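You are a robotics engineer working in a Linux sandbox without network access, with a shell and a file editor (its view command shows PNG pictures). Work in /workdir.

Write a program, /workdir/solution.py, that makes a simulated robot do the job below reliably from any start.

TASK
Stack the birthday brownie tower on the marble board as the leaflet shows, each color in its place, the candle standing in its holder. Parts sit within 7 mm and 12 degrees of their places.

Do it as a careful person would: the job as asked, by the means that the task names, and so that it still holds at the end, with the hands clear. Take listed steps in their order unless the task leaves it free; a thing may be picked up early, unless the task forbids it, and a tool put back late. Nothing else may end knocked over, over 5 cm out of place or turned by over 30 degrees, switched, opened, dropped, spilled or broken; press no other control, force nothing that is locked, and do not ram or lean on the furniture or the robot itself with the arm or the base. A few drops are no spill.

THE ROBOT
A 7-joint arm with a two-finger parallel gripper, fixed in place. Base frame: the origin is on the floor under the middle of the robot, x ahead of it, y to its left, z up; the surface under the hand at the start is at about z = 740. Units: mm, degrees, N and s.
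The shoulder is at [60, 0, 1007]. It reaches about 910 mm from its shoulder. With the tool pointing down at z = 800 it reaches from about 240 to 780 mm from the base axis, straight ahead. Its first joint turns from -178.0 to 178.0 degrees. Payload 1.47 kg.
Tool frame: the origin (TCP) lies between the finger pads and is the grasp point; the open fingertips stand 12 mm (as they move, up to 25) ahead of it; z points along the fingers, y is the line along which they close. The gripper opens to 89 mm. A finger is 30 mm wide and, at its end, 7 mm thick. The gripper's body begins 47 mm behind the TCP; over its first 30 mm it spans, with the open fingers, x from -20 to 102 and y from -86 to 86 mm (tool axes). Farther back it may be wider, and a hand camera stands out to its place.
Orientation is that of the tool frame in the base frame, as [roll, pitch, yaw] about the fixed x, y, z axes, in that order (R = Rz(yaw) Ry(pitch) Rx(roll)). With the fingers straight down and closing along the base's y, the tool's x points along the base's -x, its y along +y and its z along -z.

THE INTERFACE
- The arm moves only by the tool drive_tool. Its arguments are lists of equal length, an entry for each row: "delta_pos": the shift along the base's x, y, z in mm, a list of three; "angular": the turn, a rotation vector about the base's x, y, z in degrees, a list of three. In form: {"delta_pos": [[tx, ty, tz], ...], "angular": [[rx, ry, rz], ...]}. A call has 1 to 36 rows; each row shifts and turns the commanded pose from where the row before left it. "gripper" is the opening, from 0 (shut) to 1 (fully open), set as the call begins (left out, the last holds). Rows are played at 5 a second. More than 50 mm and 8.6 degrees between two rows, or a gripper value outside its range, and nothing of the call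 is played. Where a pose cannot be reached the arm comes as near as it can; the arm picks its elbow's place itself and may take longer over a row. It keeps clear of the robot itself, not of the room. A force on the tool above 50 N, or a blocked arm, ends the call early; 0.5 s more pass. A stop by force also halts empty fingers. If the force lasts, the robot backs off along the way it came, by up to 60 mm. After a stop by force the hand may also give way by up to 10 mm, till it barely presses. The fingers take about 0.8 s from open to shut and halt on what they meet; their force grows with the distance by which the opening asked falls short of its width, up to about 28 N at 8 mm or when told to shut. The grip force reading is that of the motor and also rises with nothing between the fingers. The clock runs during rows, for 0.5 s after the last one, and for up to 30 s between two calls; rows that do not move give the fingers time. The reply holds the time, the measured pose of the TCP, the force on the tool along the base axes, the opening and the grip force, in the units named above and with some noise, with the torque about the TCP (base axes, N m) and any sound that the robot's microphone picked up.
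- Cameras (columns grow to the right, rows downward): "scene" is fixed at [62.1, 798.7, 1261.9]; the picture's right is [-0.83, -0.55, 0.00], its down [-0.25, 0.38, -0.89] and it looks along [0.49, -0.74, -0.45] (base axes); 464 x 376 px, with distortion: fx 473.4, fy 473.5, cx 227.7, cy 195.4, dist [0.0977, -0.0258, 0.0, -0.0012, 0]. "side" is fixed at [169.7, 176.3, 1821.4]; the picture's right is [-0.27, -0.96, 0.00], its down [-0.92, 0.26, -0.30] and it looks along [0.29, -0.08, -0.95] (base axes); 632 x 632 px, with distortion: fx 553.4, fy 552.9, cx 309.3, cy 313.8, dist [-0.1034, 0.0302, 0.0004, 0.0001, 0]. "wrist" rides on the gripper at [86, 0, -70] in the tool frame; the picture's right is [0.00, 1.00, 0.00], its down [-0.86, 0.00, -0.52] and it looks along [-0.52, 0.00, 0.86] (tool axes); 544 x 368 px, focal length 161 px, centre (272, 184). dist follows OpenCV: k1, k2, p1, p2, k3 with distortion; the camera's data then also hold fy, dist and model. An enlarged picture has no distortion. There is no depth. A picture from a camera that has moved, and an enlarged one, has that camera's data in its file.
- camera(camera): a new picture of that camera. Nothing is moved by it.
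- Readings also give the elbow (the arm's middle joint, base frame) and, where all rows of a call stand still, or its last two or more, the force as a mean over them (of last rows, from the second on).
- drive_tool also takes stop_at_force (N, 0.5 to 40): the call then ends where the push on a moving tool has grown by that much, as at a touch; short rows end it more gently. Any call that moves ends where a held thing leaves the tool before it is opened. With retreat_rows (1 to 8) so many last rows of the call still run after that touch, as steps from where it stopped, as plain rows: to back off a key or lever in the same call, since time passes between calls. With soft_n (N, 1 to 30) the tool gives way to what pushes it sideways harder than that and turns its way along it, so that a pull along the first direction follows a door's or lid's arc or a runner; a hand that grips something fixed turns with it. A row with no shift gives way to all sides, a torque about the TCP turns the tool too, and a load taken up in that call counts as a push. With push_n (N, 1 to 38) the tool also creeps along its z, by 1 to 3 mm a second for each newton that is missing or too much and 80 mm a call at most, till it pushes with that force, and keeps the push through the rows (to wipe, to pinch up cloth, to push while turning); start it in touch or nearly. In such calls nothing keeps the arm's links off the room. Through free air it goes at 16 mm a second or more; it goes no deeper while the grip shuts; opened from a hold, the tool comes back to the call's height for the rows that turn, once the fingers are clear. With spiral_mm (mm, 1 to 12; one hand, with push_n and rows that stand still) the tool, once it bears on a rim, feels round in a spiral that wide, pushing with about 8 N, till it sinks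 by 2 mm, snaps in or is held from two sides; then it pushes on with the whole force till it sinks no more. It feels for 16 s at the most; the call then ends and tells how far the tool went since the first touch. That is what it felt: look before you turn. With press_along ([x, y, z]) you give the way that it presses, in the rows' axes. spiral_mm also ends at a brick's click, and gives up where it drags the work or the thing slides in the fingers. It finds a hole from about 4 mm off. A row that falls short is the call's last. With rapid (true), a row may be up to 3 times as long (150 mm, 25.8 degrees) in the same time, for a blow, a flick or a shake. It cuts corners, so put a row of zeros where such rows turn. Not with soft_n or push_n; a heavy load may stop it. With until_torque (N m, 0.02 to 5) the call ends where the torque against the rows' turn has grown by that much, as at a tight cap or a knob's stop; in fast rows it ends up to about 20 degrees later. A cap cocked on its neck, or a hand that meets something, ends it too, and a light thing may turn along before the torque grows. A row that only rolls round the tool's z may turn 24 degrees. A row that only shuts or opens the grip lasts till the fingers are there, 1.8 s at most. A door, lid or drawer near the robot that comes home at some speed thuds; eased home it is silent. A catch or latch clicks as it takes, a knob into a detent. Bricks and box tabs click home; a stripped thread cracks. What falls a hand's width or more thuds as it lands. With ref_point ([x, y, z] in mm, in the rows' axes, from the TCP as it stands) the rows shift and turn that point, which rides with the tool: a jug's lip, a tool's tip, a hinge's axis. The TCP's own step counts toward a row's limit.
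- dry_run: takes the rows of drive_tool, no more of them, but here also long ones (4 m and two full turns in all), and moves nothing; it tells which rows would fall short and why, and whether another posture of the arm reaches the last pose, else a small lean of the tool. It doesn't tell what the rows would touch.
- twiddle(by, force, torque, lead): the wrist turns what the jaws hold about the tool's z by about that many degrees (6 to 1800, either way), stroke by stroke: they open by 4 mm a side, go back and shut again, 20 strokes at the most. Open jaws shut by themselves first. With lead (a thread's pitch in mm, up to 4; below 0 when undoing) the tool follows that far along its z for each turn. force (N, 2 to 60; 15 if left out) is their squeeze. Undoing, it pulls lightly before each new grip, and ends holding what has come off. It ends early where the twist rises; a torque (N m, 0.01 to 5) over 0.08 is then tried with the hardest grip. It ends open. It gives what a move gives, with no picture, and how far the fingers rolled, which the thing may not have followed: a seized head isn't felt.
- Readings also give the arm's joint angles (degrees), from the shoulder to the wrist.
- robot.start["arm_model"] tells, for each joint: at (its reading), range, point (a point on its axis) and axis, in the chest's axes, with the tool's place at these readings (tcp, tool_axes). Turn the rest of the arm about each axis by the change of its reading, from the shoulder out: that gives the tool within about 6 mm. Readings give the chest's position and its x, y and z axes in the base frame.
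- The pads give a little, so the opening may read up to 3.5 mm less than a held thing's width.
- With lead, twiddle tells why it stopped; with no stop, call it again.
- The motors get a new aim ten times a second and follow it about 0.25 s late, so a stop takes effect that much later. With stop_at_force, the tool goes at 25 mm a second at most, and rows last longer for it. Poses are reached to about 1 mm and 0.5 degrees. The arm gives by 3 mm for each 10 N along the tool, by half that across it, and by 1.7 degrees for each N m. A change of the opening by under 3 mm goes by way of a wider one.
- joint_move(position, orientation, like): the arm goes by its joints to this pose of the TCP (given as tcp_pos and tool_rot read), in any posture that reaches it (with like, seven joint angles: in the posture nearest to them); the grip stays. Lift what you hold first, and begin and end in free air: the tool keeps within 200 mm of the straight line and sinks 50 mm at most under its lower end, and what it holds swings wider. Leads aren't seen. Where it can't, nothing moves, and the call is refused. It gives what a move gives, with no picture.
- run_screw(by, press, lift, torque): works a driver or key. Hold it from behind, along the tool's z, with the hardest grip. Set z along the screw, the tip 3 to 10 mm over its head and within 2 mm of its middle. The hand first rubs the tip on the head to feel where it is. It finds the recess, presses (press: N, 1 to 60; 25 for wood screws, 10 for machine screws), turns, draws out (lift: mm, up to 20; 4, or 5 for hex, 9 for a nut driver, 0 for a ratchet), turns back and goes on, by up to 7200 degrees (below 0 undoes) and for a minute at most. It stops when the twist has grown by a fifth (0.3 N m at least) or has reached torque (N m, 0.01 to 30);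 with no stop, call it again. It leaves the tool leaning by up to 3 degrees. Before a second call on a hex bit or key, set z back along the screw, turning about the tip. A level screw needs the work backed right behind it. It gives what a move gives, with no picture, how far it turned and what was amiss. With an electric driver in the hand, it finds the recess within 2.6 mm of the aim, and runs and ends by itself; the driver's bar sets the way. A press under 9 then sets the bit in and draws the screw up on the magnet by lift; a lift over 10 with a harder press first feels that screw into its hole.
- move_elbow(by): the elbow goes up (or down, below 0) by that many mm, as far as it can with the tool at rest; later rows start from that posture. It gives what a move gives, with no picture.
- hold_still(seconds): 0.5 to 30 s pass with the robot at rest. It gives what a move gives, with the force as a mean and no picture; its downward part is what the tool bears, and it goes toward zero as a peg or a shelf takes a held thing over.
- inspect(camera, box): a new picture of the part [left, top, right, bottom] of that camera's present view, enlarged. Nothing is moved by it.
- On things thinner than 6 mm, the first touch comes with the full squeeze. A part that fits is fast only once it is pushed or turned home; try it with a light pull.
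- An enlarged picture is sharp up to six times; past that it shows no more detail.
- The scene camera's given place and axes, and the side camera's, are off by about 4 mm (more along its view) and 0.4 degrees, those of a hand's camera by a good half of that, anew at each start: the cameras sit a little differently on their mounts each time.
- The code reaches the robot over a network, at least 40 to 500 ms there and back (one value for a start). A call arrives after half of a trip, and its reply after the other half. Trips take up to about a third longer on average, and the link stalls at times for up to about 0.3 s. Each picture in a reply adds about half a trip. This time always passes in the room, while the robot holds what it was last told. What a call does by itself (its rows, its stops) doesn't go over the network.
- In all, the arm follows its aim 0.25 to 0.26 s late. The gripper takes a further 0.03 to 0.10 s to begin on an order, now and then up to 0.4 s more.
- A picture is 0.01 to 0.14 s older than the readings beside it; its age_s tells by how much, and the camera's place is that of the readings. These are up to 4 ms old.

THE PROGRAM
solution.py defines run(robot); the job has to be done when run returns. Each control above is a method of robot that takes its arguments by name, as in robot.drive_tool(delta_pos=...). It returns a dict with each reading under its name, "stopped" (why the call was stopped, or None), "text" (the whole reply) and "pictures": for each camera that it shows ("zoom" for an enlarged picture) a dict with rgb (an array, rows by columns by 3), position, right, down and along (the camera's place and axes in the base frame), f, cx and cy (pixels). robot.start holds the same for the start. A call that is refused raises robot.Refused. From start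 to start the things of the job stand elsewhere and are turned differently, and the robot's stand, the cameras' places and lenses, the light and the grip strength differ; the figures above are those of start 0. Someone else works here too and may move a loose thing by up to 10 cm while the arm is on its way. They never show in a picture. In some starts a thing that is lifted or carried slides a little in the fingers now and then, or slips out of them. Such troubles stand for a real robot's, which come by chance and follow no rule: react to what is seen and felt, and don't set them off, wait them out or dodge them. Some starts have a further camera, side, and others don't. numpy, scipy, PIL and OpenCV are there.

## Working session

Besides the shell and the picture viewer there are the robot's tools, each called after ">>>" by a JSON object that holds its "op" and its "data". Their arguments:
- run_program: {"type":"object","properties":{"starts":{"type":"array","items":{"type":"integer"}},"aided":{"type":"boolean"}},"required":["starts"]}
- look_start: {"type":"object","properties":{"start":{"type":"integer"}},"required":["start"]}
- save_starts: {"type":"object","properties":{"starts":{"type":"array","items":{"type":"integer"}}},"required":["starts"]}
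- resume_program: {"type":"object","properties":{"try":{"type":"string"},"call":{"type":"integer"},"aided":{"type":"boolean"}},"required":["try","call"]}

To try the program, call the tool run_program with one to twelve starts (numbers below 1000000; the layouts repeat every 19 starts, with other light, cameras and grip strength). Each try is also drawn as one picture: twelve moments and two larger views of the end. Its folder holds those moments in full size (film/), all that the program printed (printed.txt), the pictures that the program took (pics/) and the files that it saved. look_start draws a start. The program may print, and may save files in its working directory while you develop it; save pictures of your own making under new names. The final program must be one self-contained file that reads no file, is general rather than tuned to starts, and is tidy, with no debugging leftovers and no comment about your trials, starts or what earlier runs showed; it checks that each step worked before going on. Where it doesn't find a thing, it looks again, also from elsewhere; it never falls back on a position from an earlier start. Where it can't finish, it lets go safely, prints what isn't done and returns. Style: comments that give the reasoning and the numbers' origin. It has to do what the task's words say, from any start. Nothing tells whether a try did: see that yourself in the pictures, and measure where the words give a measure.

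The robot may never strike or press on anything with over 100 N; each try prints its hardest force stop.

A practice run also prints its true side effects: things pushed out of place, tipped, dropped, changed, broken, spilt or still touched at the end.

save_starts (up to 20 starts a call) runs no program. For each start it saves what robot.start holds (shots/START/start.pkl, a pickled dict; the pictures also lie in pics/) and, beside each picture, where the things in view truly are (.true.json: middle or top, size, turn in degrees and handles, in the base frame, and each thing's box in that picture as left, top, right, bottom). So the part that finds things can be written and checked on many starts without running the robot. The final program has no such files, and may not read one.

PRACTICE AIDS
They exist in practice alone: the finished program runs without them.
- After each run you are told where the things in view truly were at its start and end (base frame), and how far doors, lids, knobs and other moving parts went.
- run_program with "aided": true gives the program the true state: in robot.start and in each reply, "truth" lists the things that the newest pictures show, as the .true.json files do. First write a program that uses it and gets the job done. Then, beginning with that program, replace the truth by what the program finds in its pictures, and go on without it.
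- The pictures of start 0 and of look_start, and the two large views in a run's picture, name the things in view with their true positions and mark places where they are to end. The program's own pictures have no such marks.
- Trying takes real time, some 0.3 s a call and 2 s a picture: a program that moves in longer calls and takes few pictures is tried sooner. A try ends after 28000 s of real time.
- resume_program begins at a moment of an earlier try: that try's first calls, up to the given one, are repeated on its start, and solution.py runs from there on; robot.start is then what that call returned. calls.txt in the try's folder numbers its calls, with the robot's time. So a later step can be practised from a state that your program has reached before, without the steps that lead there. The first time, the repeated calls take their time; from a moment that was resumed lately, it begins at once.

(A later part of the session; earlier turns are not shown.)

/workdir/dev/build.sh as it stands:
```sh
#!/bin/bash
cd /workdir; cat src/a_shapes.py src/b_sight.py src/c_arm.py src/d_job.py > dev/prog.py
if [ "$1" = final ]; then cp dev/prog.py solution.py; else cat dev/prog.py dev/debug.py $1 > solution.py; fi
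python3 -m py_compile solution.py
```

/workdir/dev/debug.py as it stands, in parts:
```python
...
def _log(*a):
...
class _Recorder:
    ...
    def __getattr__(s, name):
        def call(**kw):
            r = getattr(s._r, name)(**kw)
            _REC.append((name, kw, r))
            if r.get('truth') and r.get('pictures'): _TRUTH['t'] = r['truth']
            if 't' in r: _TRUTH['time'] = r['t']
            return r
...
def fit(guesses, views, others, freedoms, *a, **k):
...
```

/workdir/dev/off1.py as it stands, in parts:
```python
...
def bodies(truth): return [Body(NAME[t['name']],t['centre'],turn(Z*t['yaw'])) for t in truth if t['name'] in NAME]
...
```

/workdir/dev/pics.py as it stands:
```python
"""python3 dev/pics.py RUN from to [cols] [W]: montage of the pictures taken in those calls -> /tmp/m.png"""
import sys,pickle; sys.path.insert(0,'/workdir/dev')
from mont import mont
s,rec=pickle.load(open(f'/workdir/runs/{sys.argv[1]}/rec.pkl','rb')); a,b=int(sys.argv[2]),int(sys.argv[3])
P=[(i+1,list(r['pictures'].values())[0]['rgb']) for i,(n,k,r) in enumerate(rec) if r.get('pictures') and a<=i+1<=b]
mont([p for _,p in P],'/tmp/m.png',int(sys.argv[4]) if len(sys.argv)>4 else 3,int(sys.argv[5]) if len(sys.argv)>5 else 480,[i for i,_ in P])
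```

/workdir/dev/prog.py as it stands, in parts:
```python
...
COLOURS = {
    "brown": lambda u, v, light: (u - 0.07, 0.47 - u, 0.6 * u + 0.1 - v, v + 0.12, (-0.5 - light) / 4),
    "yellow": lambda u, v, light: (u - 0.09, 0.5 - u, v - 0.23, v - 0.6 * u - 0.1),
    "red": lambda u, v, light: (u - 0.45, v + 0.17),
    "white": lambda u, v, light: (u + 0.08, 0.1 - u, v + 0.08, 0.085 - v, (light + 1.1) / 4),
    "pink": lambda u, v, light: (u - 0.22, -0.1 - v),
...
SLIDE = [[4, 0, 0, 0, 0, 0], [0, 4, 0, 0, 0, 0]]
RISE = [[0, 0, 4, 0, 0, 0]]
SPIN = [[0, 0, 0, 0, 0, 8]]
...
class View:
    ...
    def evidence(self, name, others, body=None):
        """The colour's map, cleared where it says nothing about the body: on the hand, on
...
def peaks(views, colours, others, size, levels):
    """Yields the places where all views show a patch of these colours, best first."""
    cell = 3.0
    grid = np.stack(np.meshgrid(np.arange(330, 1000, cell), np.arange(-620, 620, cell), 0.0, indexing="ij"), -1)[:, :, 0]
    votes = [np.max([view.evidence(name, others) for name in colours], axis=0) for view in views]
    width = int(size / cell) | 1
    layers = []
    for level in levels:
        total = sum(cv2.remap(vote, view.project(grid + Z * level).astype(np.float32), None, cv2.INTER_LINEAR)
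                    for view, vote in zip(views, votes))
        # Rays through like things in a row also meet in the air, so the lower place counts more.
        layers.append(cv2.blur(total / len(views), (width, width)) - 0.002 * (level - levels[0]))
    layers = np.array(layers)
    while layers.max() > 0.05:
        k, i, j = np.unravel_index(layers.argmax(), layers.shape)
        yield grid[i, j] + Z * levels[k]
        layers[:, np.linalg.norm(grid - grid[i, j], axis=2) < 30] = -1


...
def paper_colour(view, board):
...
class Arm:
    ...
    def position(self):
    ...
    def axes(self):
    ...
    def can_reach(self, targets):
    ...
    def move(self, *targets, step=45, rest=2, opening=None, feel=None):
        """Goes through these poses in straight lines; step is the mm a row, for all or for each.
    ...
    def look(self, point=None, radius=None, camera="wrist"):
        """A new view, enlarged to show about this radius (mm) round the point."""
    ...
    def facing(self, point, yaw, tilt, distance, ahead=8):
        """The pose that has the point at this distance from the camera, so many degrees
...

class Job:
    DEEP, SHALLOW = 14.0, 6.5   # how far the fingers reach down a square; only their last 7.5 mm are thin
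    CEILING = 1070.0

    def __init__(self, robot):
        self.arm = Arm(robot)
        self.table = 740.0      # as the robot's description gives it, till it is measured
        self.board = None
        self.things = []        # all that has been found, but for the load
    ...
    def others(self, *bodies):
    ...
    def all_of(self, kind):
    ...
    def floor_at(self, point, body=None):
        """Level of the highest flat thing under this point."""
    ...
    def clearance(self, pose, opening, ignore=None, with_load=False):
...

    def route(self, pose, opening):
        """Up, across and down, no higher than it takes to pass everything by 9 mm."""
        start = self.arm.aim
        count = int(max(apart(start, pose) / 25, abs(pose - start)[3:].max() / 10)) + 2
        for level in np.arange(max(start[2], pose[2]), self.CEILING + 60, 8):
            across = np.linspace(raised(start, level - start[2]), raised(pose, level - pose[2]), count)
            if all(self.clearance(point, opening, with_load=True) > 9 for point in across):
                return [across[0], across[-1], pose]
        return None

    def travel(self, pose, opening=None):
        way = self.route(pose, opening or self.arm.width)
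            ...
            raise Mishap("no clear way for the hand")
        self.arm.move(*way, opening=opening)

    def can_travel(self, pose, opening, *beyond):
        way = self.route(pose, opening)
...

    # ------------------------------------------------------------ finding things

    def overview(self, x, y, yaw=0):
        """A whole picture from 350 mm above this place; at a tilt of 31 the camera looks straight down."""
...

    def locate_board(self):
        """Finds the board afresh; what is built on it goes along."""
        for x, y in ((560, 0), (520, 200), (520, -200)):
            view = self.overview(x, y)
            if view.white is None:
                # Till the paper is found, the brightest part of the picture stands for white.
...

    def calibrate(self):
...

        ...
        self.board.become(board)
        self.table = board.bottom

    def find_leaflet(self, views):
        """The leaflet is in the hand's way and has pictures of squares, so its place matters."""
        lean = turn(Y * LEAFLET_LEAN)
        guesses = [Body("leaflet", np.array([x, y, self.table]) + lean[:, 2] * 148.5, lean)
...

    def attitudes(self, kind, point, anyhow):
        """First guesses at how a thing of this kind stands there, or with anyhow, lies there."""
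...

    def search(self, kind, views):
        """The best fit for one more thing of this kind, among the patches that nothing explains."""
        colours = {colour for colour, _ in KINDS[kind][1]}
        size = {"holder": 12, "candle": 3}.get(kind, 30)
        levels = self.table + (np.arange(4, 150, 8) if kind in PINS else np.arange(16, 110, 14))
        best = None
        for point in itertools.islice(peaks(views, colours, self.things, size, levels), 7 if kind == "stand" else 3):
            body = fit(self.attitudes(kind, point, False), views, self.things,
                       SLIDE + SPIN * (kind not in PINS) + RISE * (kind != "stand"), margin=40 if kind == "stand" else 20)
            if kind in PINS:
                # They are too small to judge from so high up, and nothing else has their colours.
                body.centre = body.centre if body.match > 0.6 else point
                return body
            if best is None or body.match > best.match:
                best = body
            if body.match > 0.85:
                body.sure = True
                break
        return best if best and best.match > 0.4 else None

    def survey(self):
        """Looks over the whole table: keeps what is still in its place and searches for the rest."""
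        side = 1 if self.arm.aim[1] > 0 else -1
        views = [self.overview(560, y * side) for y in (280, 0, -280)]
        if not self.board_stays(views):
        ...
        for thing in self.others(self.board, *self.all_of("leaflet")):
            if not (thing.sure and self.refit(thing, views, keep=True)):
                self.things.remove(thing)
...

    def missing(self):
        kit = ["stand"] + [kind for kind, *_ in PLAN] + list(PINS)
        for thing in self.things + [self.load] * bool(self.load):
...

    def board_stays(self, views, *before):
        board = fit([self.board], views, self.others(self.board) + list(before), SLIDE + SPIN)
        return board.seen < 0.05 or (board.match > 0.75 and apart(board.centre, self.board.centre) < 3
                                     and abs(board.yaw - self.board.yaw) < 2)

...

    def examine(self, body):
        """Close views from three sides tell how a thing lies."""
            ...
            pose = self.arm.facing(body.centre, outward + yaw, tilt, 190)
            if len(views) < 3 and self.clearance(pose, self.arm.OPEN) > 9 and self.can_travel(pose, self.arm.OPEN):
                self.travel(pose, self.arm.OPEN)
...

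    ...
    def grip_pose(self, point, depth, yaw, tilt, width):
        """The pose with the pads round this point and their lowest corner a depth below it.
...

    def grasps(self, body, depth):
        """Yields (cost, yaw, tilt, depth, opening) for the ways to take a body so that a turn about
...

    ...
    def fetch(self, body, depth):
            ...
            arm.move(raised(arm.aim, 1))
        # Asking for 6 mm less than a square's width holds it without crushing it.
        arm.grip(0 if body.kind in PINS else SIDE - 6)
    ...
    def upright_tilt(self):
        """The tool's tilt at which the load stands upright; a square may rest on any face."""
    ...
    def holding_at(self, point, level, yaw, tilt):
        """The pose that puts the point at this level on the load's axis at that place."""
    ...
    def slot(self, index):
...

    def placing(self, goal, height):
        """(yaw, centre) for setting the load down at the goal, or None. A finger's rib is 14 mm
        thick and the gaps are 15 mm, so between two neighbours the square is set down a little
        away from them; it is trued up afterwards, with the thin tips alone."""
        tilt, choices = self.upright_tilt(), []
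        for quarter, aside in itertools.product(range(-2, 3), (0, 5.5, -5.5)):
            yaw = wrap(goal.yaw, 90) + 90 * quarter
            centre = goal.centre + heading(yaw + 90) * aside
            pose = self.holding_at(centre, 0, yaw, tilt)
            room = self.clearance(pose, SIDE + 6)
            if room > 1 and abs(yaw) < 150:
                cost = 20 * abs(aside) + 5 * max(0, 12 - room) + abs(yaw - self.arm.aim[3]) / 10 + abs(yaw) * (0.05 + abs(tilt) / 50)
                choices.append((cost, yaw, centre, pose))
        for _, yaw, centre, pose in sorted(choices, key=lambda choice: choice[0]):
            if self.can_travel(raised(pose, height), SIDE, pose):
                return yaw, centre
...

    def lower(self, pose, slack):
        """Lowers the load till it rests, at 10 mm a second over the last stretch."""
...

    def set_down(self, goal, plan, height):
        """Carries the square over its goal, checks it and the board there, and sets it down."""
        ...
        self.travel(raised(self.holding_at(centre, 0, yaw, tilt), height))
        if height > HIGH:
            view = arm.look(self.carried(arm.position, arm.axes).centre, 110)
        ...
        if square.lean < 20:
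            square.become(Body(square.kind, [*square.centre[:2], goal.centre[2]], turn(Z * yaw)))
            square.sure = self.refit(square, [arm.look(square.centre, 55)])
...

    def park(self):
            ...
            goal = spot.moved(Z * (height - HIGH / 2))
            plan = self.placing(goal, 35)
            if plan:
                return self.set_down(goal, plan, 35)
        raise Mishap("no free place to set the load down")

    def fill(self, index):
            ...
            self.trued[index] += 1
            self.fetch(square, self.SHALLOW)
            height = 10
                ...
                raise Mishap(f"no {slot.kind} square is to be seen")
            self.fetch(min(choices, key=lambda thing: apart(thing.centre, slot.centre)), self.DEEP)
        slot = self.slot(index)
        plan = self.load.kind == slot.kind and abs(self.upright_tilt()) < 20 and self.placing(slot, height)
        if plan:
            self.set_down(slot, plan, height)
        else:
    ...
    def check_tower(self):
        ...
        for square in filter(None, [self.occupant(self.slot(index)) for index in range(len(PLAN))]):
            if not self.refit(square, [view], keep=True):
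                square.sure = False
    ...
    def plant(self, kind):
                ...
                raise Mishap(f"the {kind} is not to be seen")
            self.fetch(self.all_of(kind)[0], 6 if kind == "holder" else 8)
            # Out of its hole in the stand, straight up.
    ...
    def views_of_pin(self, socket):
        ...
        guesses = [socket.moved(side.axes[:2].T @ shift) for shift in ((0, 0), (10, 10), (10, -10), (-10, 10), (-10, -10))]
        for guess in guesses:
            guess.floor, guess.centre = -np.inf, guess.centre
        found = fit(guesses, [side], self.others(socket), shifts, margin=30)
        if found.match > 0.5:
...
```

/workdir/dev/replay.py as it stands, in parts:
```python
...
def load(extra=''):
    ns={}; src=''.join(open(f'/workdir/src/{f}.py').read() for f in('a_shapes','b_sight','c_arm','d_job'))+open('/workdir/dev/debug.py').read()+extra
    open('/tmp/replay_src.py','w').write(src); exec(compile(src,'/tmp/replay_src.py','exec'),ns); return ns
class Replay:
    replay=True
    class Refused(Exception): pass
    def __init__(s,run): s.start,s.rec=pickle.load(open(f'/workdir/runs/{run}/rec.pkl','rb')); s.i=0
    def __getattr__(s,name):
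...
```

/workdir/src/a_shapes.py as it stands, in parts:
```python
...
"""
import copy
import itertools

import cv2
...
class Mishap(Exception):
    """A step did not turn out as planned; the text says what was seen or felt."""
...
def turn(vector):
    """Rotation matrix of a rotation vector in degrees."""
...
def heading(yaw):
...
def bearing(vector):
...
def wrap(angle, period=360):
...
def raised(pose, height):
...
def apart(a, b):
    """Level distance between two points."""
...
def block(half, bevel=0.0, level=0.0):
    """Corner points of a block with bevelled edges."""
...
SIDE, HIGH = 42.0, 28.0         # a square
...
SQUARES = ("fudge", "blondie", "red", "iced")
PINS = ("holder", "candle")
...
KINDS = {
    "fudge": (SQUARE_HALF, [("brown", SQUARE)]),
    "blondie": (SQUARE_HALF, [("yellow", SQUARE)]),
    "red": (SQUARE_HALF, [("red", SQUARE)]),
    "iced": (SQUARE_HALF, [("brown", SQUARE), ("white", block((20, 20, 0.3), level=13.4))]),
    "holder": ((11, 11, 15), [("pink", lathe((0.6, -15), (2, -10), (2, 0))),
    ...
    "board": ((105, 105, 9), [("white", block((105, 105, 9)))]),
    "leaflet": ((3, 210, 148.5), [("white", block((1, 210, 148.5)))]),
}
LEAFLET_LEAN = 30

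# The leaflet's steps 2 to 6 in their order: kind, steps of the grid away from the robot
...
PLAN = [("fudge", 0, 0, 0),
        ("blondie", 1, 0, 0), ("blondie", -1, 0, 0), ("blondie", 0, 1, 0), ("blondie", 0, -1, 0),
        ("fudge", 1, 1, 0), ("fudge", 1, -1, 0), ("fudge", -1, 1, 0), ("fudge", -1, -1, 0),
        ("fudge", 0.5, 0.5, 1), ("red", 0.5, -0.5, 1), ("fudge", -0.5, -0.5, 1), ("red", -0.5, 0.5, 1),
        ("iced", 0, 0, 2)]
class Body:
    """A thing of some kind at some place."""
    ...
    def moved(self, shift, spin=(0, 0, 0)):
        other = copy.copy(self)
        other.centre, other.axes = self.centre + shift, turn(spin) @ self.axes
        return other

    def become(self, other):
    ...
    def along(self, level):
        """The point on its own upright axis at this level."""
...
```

View /tmp/m.png

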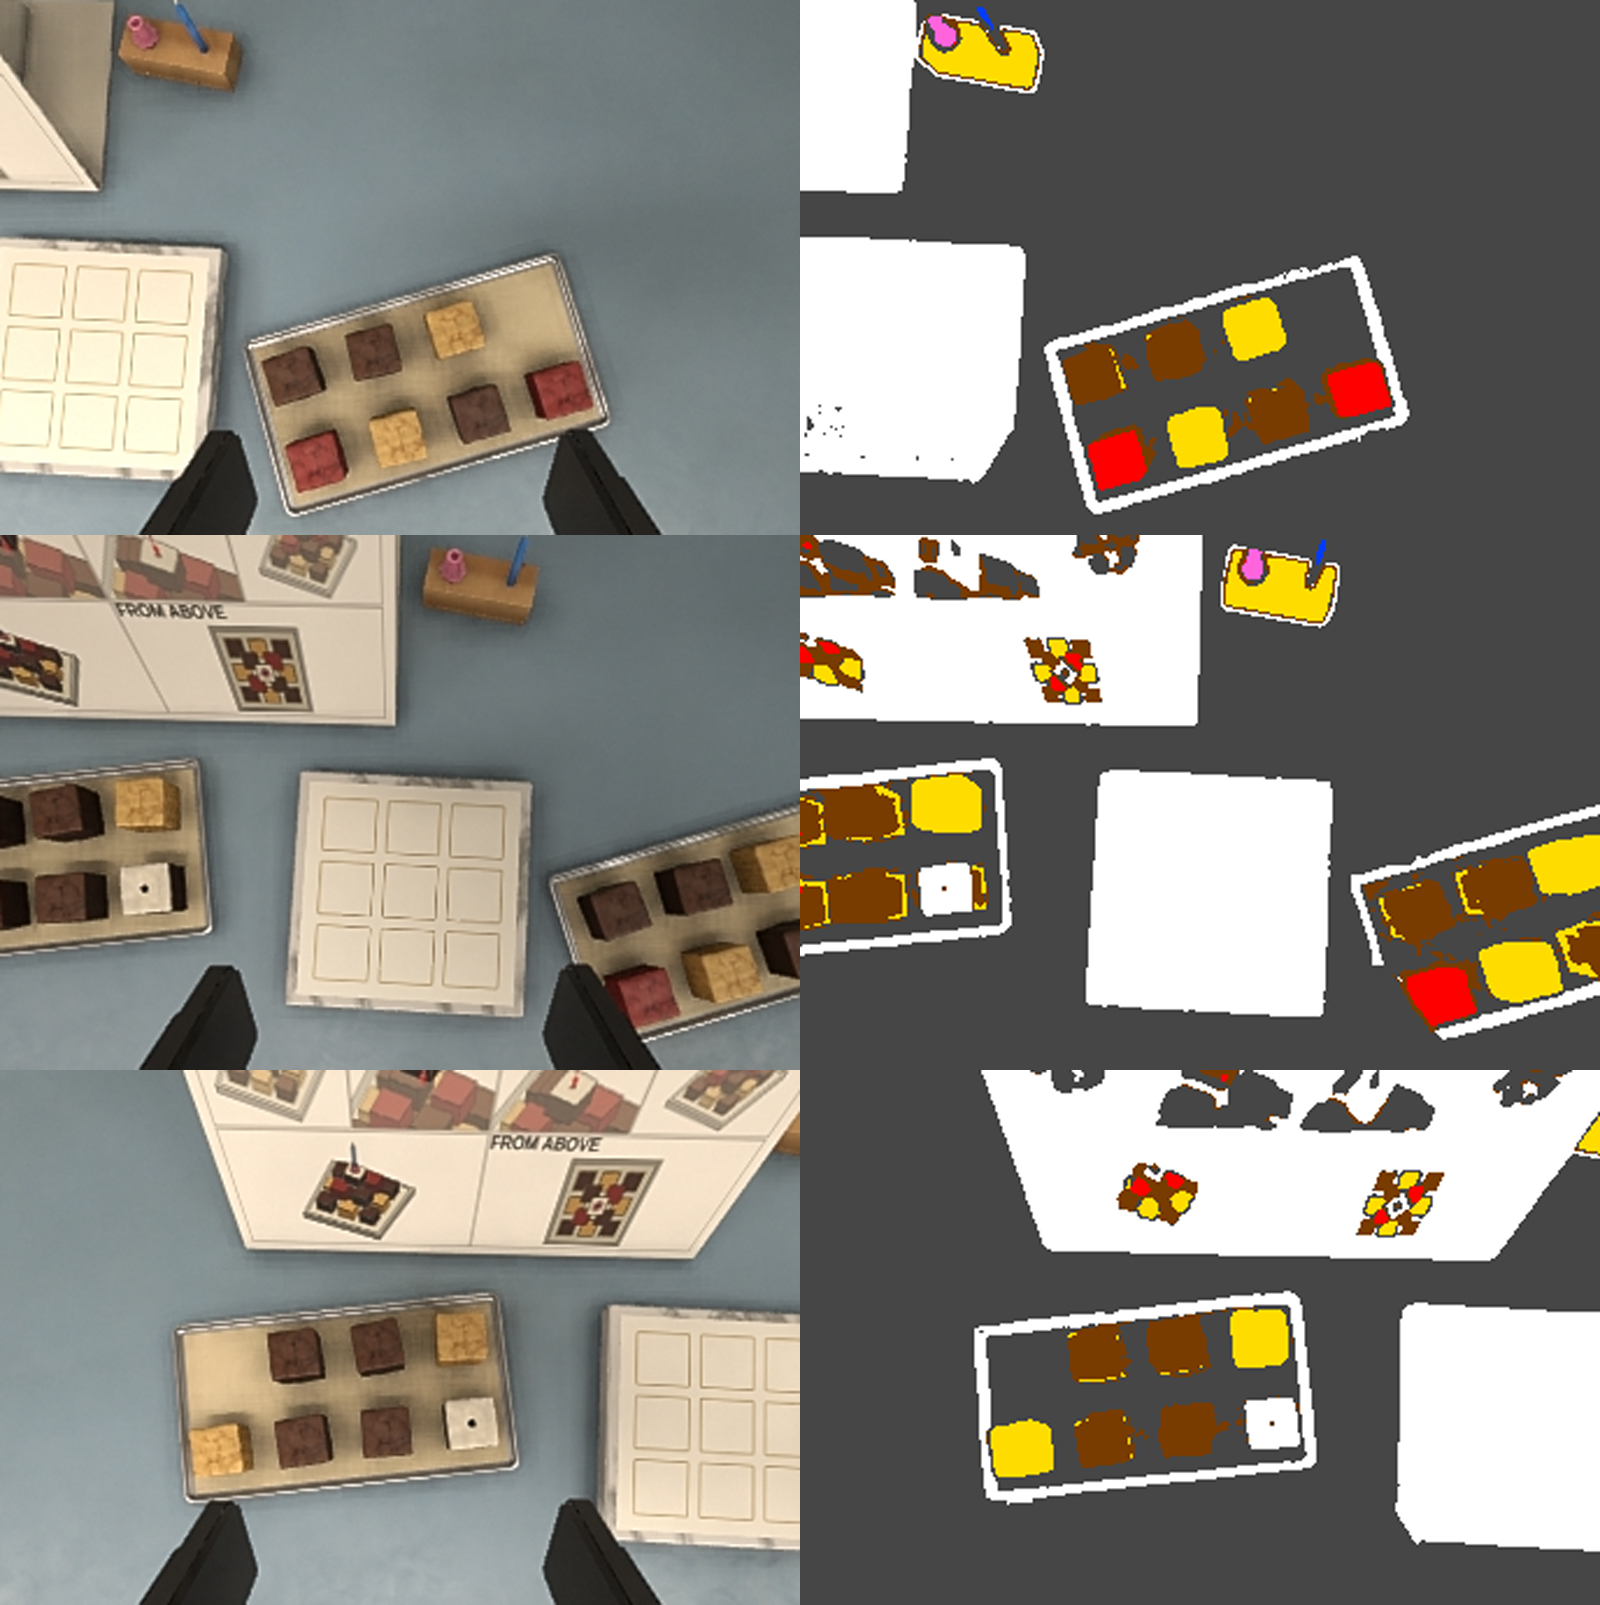

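```bash
cd /workdir; cat > dev/ed.py <<'E'
class Ed:
    def __init__(s,f): s.f=f'/workdir/src/{f}.py' if '/' not in f else f; s.s=open(s.f).read()
    def r(s,a,b):
        assert s.s.count(a)==1,(s.s.count(a),a); s.s=s.s.replace(a,b); return s
    def span(s,a,b,new):
        assert s.s.count(a)==1,(s.s.count(a),a); i=s.s.index(a); j=s.s.index(b,i+1) if b else len(s.s); s.s=s.s[:i]+new+s.s[j:]; return s
    def w(s): open(s.f,'w').write(s.s)
E
python3 - <<'E'
import sys; sys.path.insert(0,'/workdir/dev')
from ed import Ed
e=Ed('a_shapes')
e.r("import copy\nimport itertools\n","import collections\nimport copy\nimport heapq\nimport itertools\n")
e.r('''    "leaflet": ((3, 210, 148.5), [("white", block((1, 210, 148.5)))]),
}
LEAFLET_LEAN = 30
''','''    # An A3 card that leans back by 30 degrees on a folded foot; its box takes in all behind it.
    "leaflet": ((80, 210, 148.5), [("white", np.array([(x, y, z) for y in (-210, 210)
                                                       for x, z in ((-80, -148.5), (-80, 148.5), (80, -56))]))]),
}
''')
e.w()
e=Ed('b_sight')
e.span('    "brown": lambda','    "yellow"','''    "brown": lambda u, v, light: (u - 0.08, 0.47 - u, v + 0.12, (-0.5 - light) / 4,
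                                  0.6 * u + 0.035 - v + 0.1 * np.clip(-1.3 - light, 0, 2)),
''')
e.span('    "white": lambda','    "pink"','''    "white": lambda u, v, light: (u + v + 0.15 + light.clip(0), 0.1 - u, 0.085 - v, (light + 1.1) / 4),
''')
e.r("votes = [np.max([view.evidence(name, others) for name in colours], axis=0) for view in views]","votes = [np.max([view.evidence(name, others) for name in colours], axis=0).clip(0) for view in views]")
e.r("- 0.002 * (level - levels[0]))","* (1 - 0.001 * (level - levels[0])))")
e.r("while layers.max() > 0.05:","while layers.max() > 0.5 / len(views):")
e.w()
e=Ed('d_job')
e.r('''class Job:
''','''# A way to take or set down a thing: the pose, the pose to come down from, the fingers' opening.
Option = collections.namedtuple("Option", "cost pose above opening body")


class Job:
''')
e.span('    def route(','    def travel','''    def route(self, pose, opening):
        """Up, across and down, no higher than it takes to pass everything by 9 mm."""
        start = self.arm.aim
        count = int(max(apart(start, pose) / 25, abs(pose - start)[3:].max() / 10)) + 2
        for level in np.arange(min(start[2], pose[2]), self.CEILING, 8):
            ends = [raised(end, max(0, level - end[2])) for end in (start, pose)]
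            if all(self.clearance(point, opening, with_load=True) > 9 for point in np.linspace(*ends, count)):
                return ends + [pose]
        return None

''')
e.r("CEILING = 1070.0","CEILING = 1130.0")
e.span('    def can_travel(','    # ------------------------------------------------------------ finding things','''    def cheapest(self, options, wanted):
        """The cheapest option that is clear and within reach. Less room than wanted adds to the cost."""
        queue = sorted((option.cost, order, False, option) for order, option in enumerate(options))
        too_far = set()
        while queue:
            cost, order, weighed, option = heapq.heappop(queue)
            stance = (id(option.body), *np.round(option.pose[3:]))
            if stance in too_far:
                continue
            if not weighed:
                room = self.clearance(option.pose, option.opening, ignore=option.body)
                if room > 0.5:
                    heapq.heappush(queue, (cost + 6 * max(0, wanted - room), order, True, option))
                continue
            way = self.route(option.above, option.opening)
            if way and self.arm.can_reach(way + [option.pose]):
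                return option
            too_far.add(stance)
        return None

''')
e.span('    def overview(','    def locate_board','''    def overview(self, x, y, yaw=0, radius=265):
        """A picture from 350 mm above this place; at a tilt of 31 the camera looks straight down."""
        below = np.array([x, y, self.table])
        self.travel(self.arm.facing(below, yaw, 31, 350, ahead=0), None if self.load else self.arm.OPEN)
        return self.arm.look(below + heading(yaw) * 110, radius)

''')
e.r("view = self.overview(x, y)\n","view = self.overview(x, y, radius=400)\n")
e.r('''        self.table = board.bottom
''','''        self.table = board.bottom
        # The exposure varies, and the paper's colour is truest where it is least bright.
        arm.white["wrist"] = min((paper_colour(view, board) for view, *_ in shots), key=sum)
''')
e.span('        lean = turn(Y * LEAFLET_LEAN)','    def attitudes','''        lean = turn(Y * 30)
        guesses = [Body("leaflet", [self.board.centre[0] + x, y, self.table] + lean @ [80, 0, 148.5], lean)
                   for y in (100, -100, 300) for x in (160, 260)]
        return fit(guesses, views, [self.board], np.array(SLIDE + SPIN) * [6, 6, 1, 1, 1, 1], margin=250)

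''')
e.span('    def search(','    def survey','''    def search(self, kind, views):
        """The best fit for one more thing of this kind, among the patches that nothing explains."""
        colours = {colour for colour, _ in KINDS[kind][1]}
        size = {"holder": 12, "candle": 3, "stand": 60}.get(kind, 30)
        levels = self.table + (np.arange(4, 150, 8) if kind in PINS else np.arange(16, 110, 14))
        best = None
        for point in itertools.islice(peaks(views, colours, self.things, size, levels), 4):
            if kind in PINS:
                # They are too small to judge from so high up, and nothing else has their colours.
                return Body(kind, point)
            if kind in SQUARES:
                # Height is told poorly from here, so it is taken from what lies beneath; trays are 4 mm thick.
                point[2] = max(self.floor_at(point), self.table + 4) + HIGH / 2
            body = fit(self.attitudes(kind, point, False), views, self.things, SLIDE + SPIN, margin=40)
            if best is None or body.match > best.match:
                best = body
            if body.match > 0.8:
                body.sure = True
                break
        return best if best and best.match > 0.4 else None

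''')
e.r("if not (thing.sure and self.refit(thing, views, keep=True)):","if not (thing.sure and self.refit(thing, views, noise=6)):")
e.r("for y in (280, 0, -280)]","for y in (260, 0, -260)]")
e.r('''kit = ["stand"] + [kind for kind, *_ in PLAN] + list(PINS)''','''kit = [*PINS, "stand"] + [kind for kind, *_ in PLAN]''')
e.span('        return board.seen < 0.05','    def examine','''        return board.seen < 0.05 or (board.match > 0.75 and apart(board.centre, self.board.centre) < 6
                                     and abs(board.yaw - self.board.yaw) < 4)

    def refit(self, body, views, noise=0.0, rise=False):
        """Whether the body is still about where it was. Its place is brought up to date, unless
        the change is no more than the noise of these views (mm)."""
        found = fit([body], views, self.others(body), SLIDE + SPIN * (body.kind not in PINS) + RISE * rise)
        if found.seen < 0.2:
            return noise > 0
        if found.match < (0.5 if body.kind in PINS else 0.75) or np.linalg.norm(found.centre - body.centre) > 12:
            return False
        if max(apart(found.centre, body.centre), abs(wrap(found.yaw - body.yaw)) / 2) >= noise:
            body.become(found)
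        return True

''')
e.r("if len(views) < 3 and self.clearance(pose, self.arm.OPEN) > 9 and self.can_travel(pose, self.arm.OPEN):","if len(views) < 3 and self.cheapest([Option(0, pose, pose, self.arm.OPEN, None)], 0):")
e.span('    def grasps(','        # Asking for 6 mm','''    def stances(self, body):
        """Yields (cost, yaw, tilt) for the ways to take a body so that a turn about the line of
        closing will stand it upright. Pins are best taken at a tilt of 25: the wrist camera then
        looks along them, and the arm reaches 100 mm further."""
        pin, up = body.kind in PINS, body.axes[:, 2]
        if pin and body.lean < 15:
            yaws = range(-90, 91, 15)
        elif pin:
            yaws = [bearing(up), bearing(-up)]
        else:
            levelest = min(abs(body.axes[2, :2]))
            yaws = [bearing(np.cross(axis, Z) * sign) for axis in body.axes.T[:2] for sign in (1, -1)
                    if abs(axis[2]) < levelest + 0.15]
        for yaw in yaws:
            rise = np.degrees(np.arctan2(up @ heading(yaw), up[2]))
            if body.kind == "iced":
                rise = rise if abs(rise) < 135 else wrap(rise - 90)     # upside down: onto its side first
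            rises = [rise] if pin or body.kind == "iced" else [rise, wrap(rise + 180)]
            for rise, tilt in itertools.product(rises, (25, 35, 10, 0, -10, -20, -30) if pin else (0, 15, 30, -15, -30, 60)):
                if -35 <= tilt + rise <= (95 if pin else 65):
                    best = 25 if pin else 0
                    yield (abs(tilt - best) + 2 * abs(tilt + rise - best) + abs(yaw - bearing(body.centre)) / 8
                           + abs(yaw - self.arm.aim[3]) / 15 + 30 * (abs(yaw) > 135)), yaw, tilt

    def grasps(self, body, shallow):
        """Yields the options for taking a body."""
        for cost, yaw, tilt in self.stances(body):
            if body.kind in PINS:
                # The holder is taken by its tube, just clear of the flange; the candle so high that
                # the fingers will stay clear of the holder.
                point, depth, width = (body.along(9.5), 6, 13) if body.kind == "holder" else (body.along(6), 8, 7)
                if body.lean > 15:
                    depth = min(8, point[2] - self.floor_at(point, body) - 1)
                ways = [(extra, self.grip_pose(point, depth, yaw, tilt, width), opening) for extra, opening in ((0, 32), (15, 22))]
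            else:
                # In a crowd the fingers open less, reach less deep, or take the square off its middle.
                grips = [(0, self.DEEP, 58), (8, self.DEEP, 52)] * (not shallow) + [(60, self.SHALLOW, 52), (70, self.SHALLOW, 48)]
                ways = [(extra + 3 * abs(aside), self.grip_pose(body.centre + Z * HIGH / 2 + heading(yaw) * aside,
                                                               depth + abs(tilt) / 4, yaw, tilt, SIDE), opening)
                        for extra, depth, opening in grips for aside in (0, 8, -8, 15, -15)]
            for extra, pose, opening in ways:
                yield Option(cost + extra + apart(body.centre, self.board.centre) / 30, pose, self.hover(body, pose), opening, body)

    def hover(self, body, pose):
        """The pose above a grasp at which the fingertips are well clear of the thing."""
        return raised(pose, body.top + 44 - pose[2])

    def best_grasp(self, bodies, shallow):
        option = self.cheapest([option for body in bodies for option in self.grasps(body, shallow)], 6)
        if option is None:
            raise Mishap(f"no room or reach to take the {bodies[0].kind}")
        return option

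    def fetch(self, bodies, shallow=False):
        """Takes the handiest of these things, looking at it and its neighbours once more just before."""
        arm = self.arm
        for body in [body for body in bodies if not body.sure]:
            self.examine(body)
        option = self.best_grasp(bodies, shallow)
        body = option.body
        self.travel(option.above, option.opening)
        view = arm.look(body.centre, 50 if body.kind in PINS else 75)
        if not self.refit(body, [view], rise=body.kind in SQUARES and not shallow):
            body.sure = False
            raise Mishap(f"the {body.kind} is no longer where it was")
        for other in self.others(body):
            if other.kind in SQUARES and apart(other.centre, body.centre) < 80 and apart(other.centre, self.board.centre) > 100:
                self.refit(other, [view], noise=1.5)
        _, pose, above, opening, _ = self.best_grasp([body], shallow)
        self.travel(above, opening, rest=0)
        if arm.move(raised(pose, 4), pose, step=[5, 2], feel=3):
            if arm.position[2] > pose[2] + 3:
                body.sure = False
                raise Mishap(f"the fingers met something on their way down to the {body.kind}")
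            arm.move(raised(arm.aim, 1))
''')
e.r("def travel(self, pose, opening=None):","def travel(self, pose, opening=None, rest=2):").r("self.arm.move(*way, opening=opening)","self.arm.move(*way, opening=opening, rest=rest)")
e.span('    def placing(','    def lower','''    def placing(self, goal, height):
        """The best option for setting the load down at the goal, or None. A finger's rib is 14 mm
        thick and the gaps are 15 mm, so between two neighbours the square is set down a little
        away from them; it is trued up afterwards, with the thin tips alone."""
        tilt, options = self.upright_tilt(), []
        for quarter, aside in itertools.product(range(-2, 3), (0, 5.5, -5.5)):
            yaw = wrap(goal.yaw, 90) + 90 * quarter
            place = goal.moved(heading(yaw + 90) * aside)
            pose = self.holding_at(place.centre, 0, yaw, tilt)
            cost = 20 * abs(aside) + abs(yaw - self.arm.aim[3]) / 10 + abs(yaw) * (0.05 + abs(tilt) / 50)
            if abs(yaw) < 150:
                options.append(Option(cost, pose, raised(pose, height), SIDE + 6, place))
        return self.cheapest(options, 12)

''')
e.span('    def set_down(','        if height > HIGH:','''    def set_down(self, option):
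        """Carries the square over its place, checks it and the board there, and sets it down."""
        arm, centre, (yaw, tilt) = self.arm, option.body.centre, option.pose[3:]
        height = option.above[2] - option.pose[2]
        self.travel(option.above)
''')
e.r("[*square.centre[:2], goal.centre[2]]","[*square.centre[:2], centre[2]]")
e.r('''            plan = self.placing(goal, 35)
            if plan:
                return self.set_down(goal, plan, 35)''','''            option = self.placing(goal, 35)
            if option:
                return self.set_down(option)''')
e.r("self.fetch(square, self.SHALLOW)","self.fetch([square], shallow=True)")
e.r("self.fetch(min(choices, key=lambda thing: apart(thing.centre, slot.centre)), self.DEEP)","self.fetch(choices)")
e.r('''        plan = self.load.kind == slot.kind and abs(self.upright_tilt()) < 20 and self.placing(slot, height)
        if plan:
            self.set_down(slot, plan, height)''','''        option = self.load.kind == slot.kind and abs(self.upright_tilt()) < 20 and self.placing(slot, height)
        if option:
            self.set_down(option)''')
e.r("if not self.refit(square, [view], keep=True):","if not self.refit(square, [view], noise=2):")
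e.r('''self.fetch(self.all_of(kind)[0], 6 if kind == "holder" else 8)''','''self.fetch(self.all_of(kind))''')
e.r('''        for guess in guesses:
            guess.floor, guess.centre = -np.inf, guess.centre
''','')
e.w()
e=Ed('a_shapes')
e.r('''        other.centre, other.axes = self.centre + shift, turn(spin) @ self.axes
''','''        other.centre, other.axes = self.centre + shift, turn(spin) @ self.axes
''').w()
e=Ed('/workdir/dev/debug.py')
e.r("_REC.append((name, kw, r))","""_REC.append((name, kw, {**r, 'pictures': {c: {k: v for k, v in p.items() if k != 'rgb'} for c, p in r.get('pictures', {}).items()}}))
            if r.get('would fall short'): _log('   dry', r['text'][:260].replace('\\n', ' '))""")
e.w()
e=Ed('/workdir/dev/replay.py')
e.r("s.start,s.rec=pickle.load(open(f'/workdir/runs/{run}/rec.pkl','rb')); s.i=0","s.start,s.rec=record(run); s.i=0")
e.r("class Replay:","""def record(run):
    import glob,numpy as np; from PIL import Image
    start,rec=pickle.load(open(f'/workdir/runs/{run}/rec.pkl','rb'))
    F=iter(sorted(f for f in glob.glob(f'/workdir/runs/{run}/pics/*.png') if not os.path.basename(f).startswith('000_')))
    for n,k,r in rec:
        for p in r['pictures'].values(): p['rgb']=np.array(Image.open(next(F)).convert('RGB'))
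    return start,rec
class Replay:""").w()
e=Ed('/workdir/dev/pics.py')
e.r("s,rec=pickle.load(open(f'/workdir/runs/{sys.argv[1]}/rec.pkl','rb'))","from replay import record\ns,rec=record(sys.argv[1])").w()
E
dev/build.sh
```

```text
(no output)
```

>>> {"op": "run_program", "data": {"starts": [0,14], "aided": true}}

```text
start 0: the program ran to its end; ended at 319 s after 230 calls; force stops 0; side effects: none; picture: runs/010_start0/film.png
truly, at the start (base frame, mm): marble board middle [584.0, 2.0, 749.0], turned -91.0 degrees; fudge brownie middle [458.0, 292.0, 758.0], turned -101.0 degrees; blondie middle [648.0, -344.0, 758.0], turned -76.0 degrees; blondie middle [482.0, 436.0, 758.0], turned -98.0 degrees; blondie middle [556.0, -291.0, 758.0], turned -79.0 degrees; blondie middle [520.0, 207.0, 758.0], turned -103.0 degrees; fudge brownie middle [613.0, -202.0, 758.0], turned -73.0 degrees; fudge brownie middle [545.0, 351.0, 758.0], turned -98.0 degrees; fudge brownie middle [574.0, -362.0, 758.0], turned -76.0 degrees; fudge brownie middle [470.0, 364.0, 758.0], turned -96.0 degrees; red velvet square middle [591.0, -433.0, 758.0], turned -76.0 degrees; fudge brownie middle [533.0, 279.0, 758.0], turned -95.0 degrees; fudge brownie middle [630.0, -273.0, 758.0], turned -79.0 degrees; red velvet square middle [539.0, -220.0, 758.0], turned -76.0 degrees; iced square middle [445.0, 220.0, 758.0], turned -100.0 degrees; candle holder middle [788.0, -157.0, 762.0], turned -93.0 degrees
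truly, at the end (base frame, mm): marble board middle [584.0, 2.0, 749.0], turned -91.0 degrees; fudge brownie middle [458.0, 292.0, 758.0], turned -101.0 degrees; blondie middle [584.0, -55.0, 772.0], turned -90.0 degrees; blondie middle [584.0, 58.0, 772.0], turned -90.0 degrees; blondie middle [527.0, 4.0, 772.0], turned -90.0 degrees; blondie middle [641.0, 2.0, 772.0], turned -90.0 degrees; fudge brownie middle [585.0, 3.0, 772.0], turned -90.0 degrees; fudge brownie middle [529.0, 67.0, 772.0], turned -91.0 degrees; fudge brownie middle [574.0, -362.0, 758.0], turned -76.0 degrees; fudge brownie middle [470.0, 364.0, 758.0], turned -96.0 degrees; red velvet square middle [591.0, -433.0, 758.0], turned -76.0 degrees; fudge brownie middle [641.0, -55.0, 772.0], turned -90.0 degrees; fudge brownie middle [640.0, 59.0, 772.0], turned 0.0 degrees; red velvet square middle [539.0, -220.0, 758.0], turned -76.0 degrees; iced square middle [445.0, 220.0, 758.0], turned -100.0 degrees; candle holder middle [788.0, -157.0, 762.0], turned -93.0 degrees
Looking again: stopped in row 9: the held thing left the tool; the commanded pose is now the measured one
Looking again: the fudge is no longer in the hand
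ap: the fudge is no longer in the hand

During handling of the above exception, another exception occurred:

Traceback (most recent call last):
  File "solution.py", line 1261, in run
    _run(_Recorder(robot))
    ~~~~^^^^^^^^^^^^^^^^^^
  File "solution.py", line 1208, in run
    job.work()
    ~~~~~~~~^^
  File "solution.py", line 1202, in work
    self.recover()
    ~~~~~~~~~~~~^^
  File "solution.py", line 1249, in g
    r = f(self, *a, **k)
  File "solution.py", line 1168, in recover
    arm.move()
    ~~~~~~~~^^
  File "solution.py", line 513, in move
    raise Mishap(stopped)
<run_path>.Mishap: stopped in row 1: the held thing left the tool; the commanded pose is now the measured one

calls 230 t 319 cpu 7

start 14: the program ran to its end; ended at 2240 s after 2360 calls; force stops 0; side effects: none; picture: runs/010_start14/film.png
truly, at the start (base frame, mm): marble board middle [578.0, -6.0, 749.0], turned -93.0 degrees; fudge brownie middle [573.0, 294.0, 758.0], turned -85.0 degrees; blondie middle [601.0, -325.0, 758.0], turned -74.0 degrees; blondie middle [558.0, 439.0, 758.0], turned -82.0 degrees; blondie middle [508.0, -276.0, 758.0], turned -76.0 degrees; blondie middle [656.0, 229.0, 758.0], turned -88.0 degrees; fudge brownie middle [561.0, -185.0, 758.0], turned -71.0 degrees; fudge brownie middle [641.0, 375.0, 758.0], turned -82.0 degrees; fudge brownie middle [528.0, -346.0, 758.0], turned -74.0 degrees; fudge brownie middle [565.0, 367.0, 758.0], turned -81.0 degrees; red velvet square middle [548.0, -416.0, 758.0], turned -74.0 degrees; fudge brownie middle [649.0, 302.0, 758.0], turned -79.0 degrees; fudge brownie middle [581.0, -255.0, 758.0], turned -77.0 degrees; red velvet square middle [488.0, -206.0, 758.0], turned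 -73.0 degrees; iced square middle [580.0, 222.0, 758.0], turned -84.0 degrees; candle holder middle [872.0, -45.0, 762.0], turned -101.0 degrees
truly, at the end (base frame, mm): marble board middle [578.0, -6.0, 749.0], turned -93.0 degrees; fudge brownie middle [609.0, 22.0, 800.0], turned -92.0 degrees; blondie middle [581.0, 51.0, 772.0], turned -2.0 degrees; blondie middle [575.0, -63.0, 772.0], turned -3.0 degrees; blondie middle [521.0, -3.0, 772.0], turned -92.0 degrees; blondie middle [635.0, -8.0, 772.0], turned -92.0 degrees; fudge brownie middle [580.0, -5.0, 772.0], turned -93.0 degrees; fudge brownie middle [406.0, 299.0, 754.0], turned 39.0 degrees; fudge brownie middle [519.0, -61.0, 772.0], turned -92.0 degrees; fudge brownie middle [524.0, 54.0, 772.0], turned -93.0 degrees; red velvet square middle [547.0, -383.0, 758.0], turned -55.0 degrees; fudge brownie middle [638.0, 48.0, 772.0], turned -92.0 degrees; fudge brownie middle [632.0, -65.0, 772.0], turned -93.0 degrees; red velvet square middle [504.0, 264.0, 759.0], turned -30.0 degrees; iced square middle [581.0, 217.0, 758.0], turned -85.0 degrees; candle holder middle [872.0, -45.0, 762.0], turned -101.0 degrees
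Looking again: the board is no longer where it was
Looking again: the board is no longer where it was
Traceback (most recent call last):
  File "solution.py", line 1261, in run
    _run(_Recorder(robot))
    ~~~~^^^^^^^^^^^^^^^^^^
  File "solution.py", line 1209, in run
    job.travel(job.arm.HOME)
    ~~~~~~~~~~^^^^^^^^^^^^^^
  File "solution.py", line 622, in travel
    self.arm.move(*way, opening=opening, rest=rest)
    ~~~~~~~~~~~~~^^^^^^^^^^^^^^^^^^^^^^^^^^^^^^^^^^
  File "solution.py", line 520, in move
    raise Mishap("the arm fell short of its goal")
<run_path>.Mishap: the arm fell short of its goal

calls 2360 t 2240 cpu 29
```

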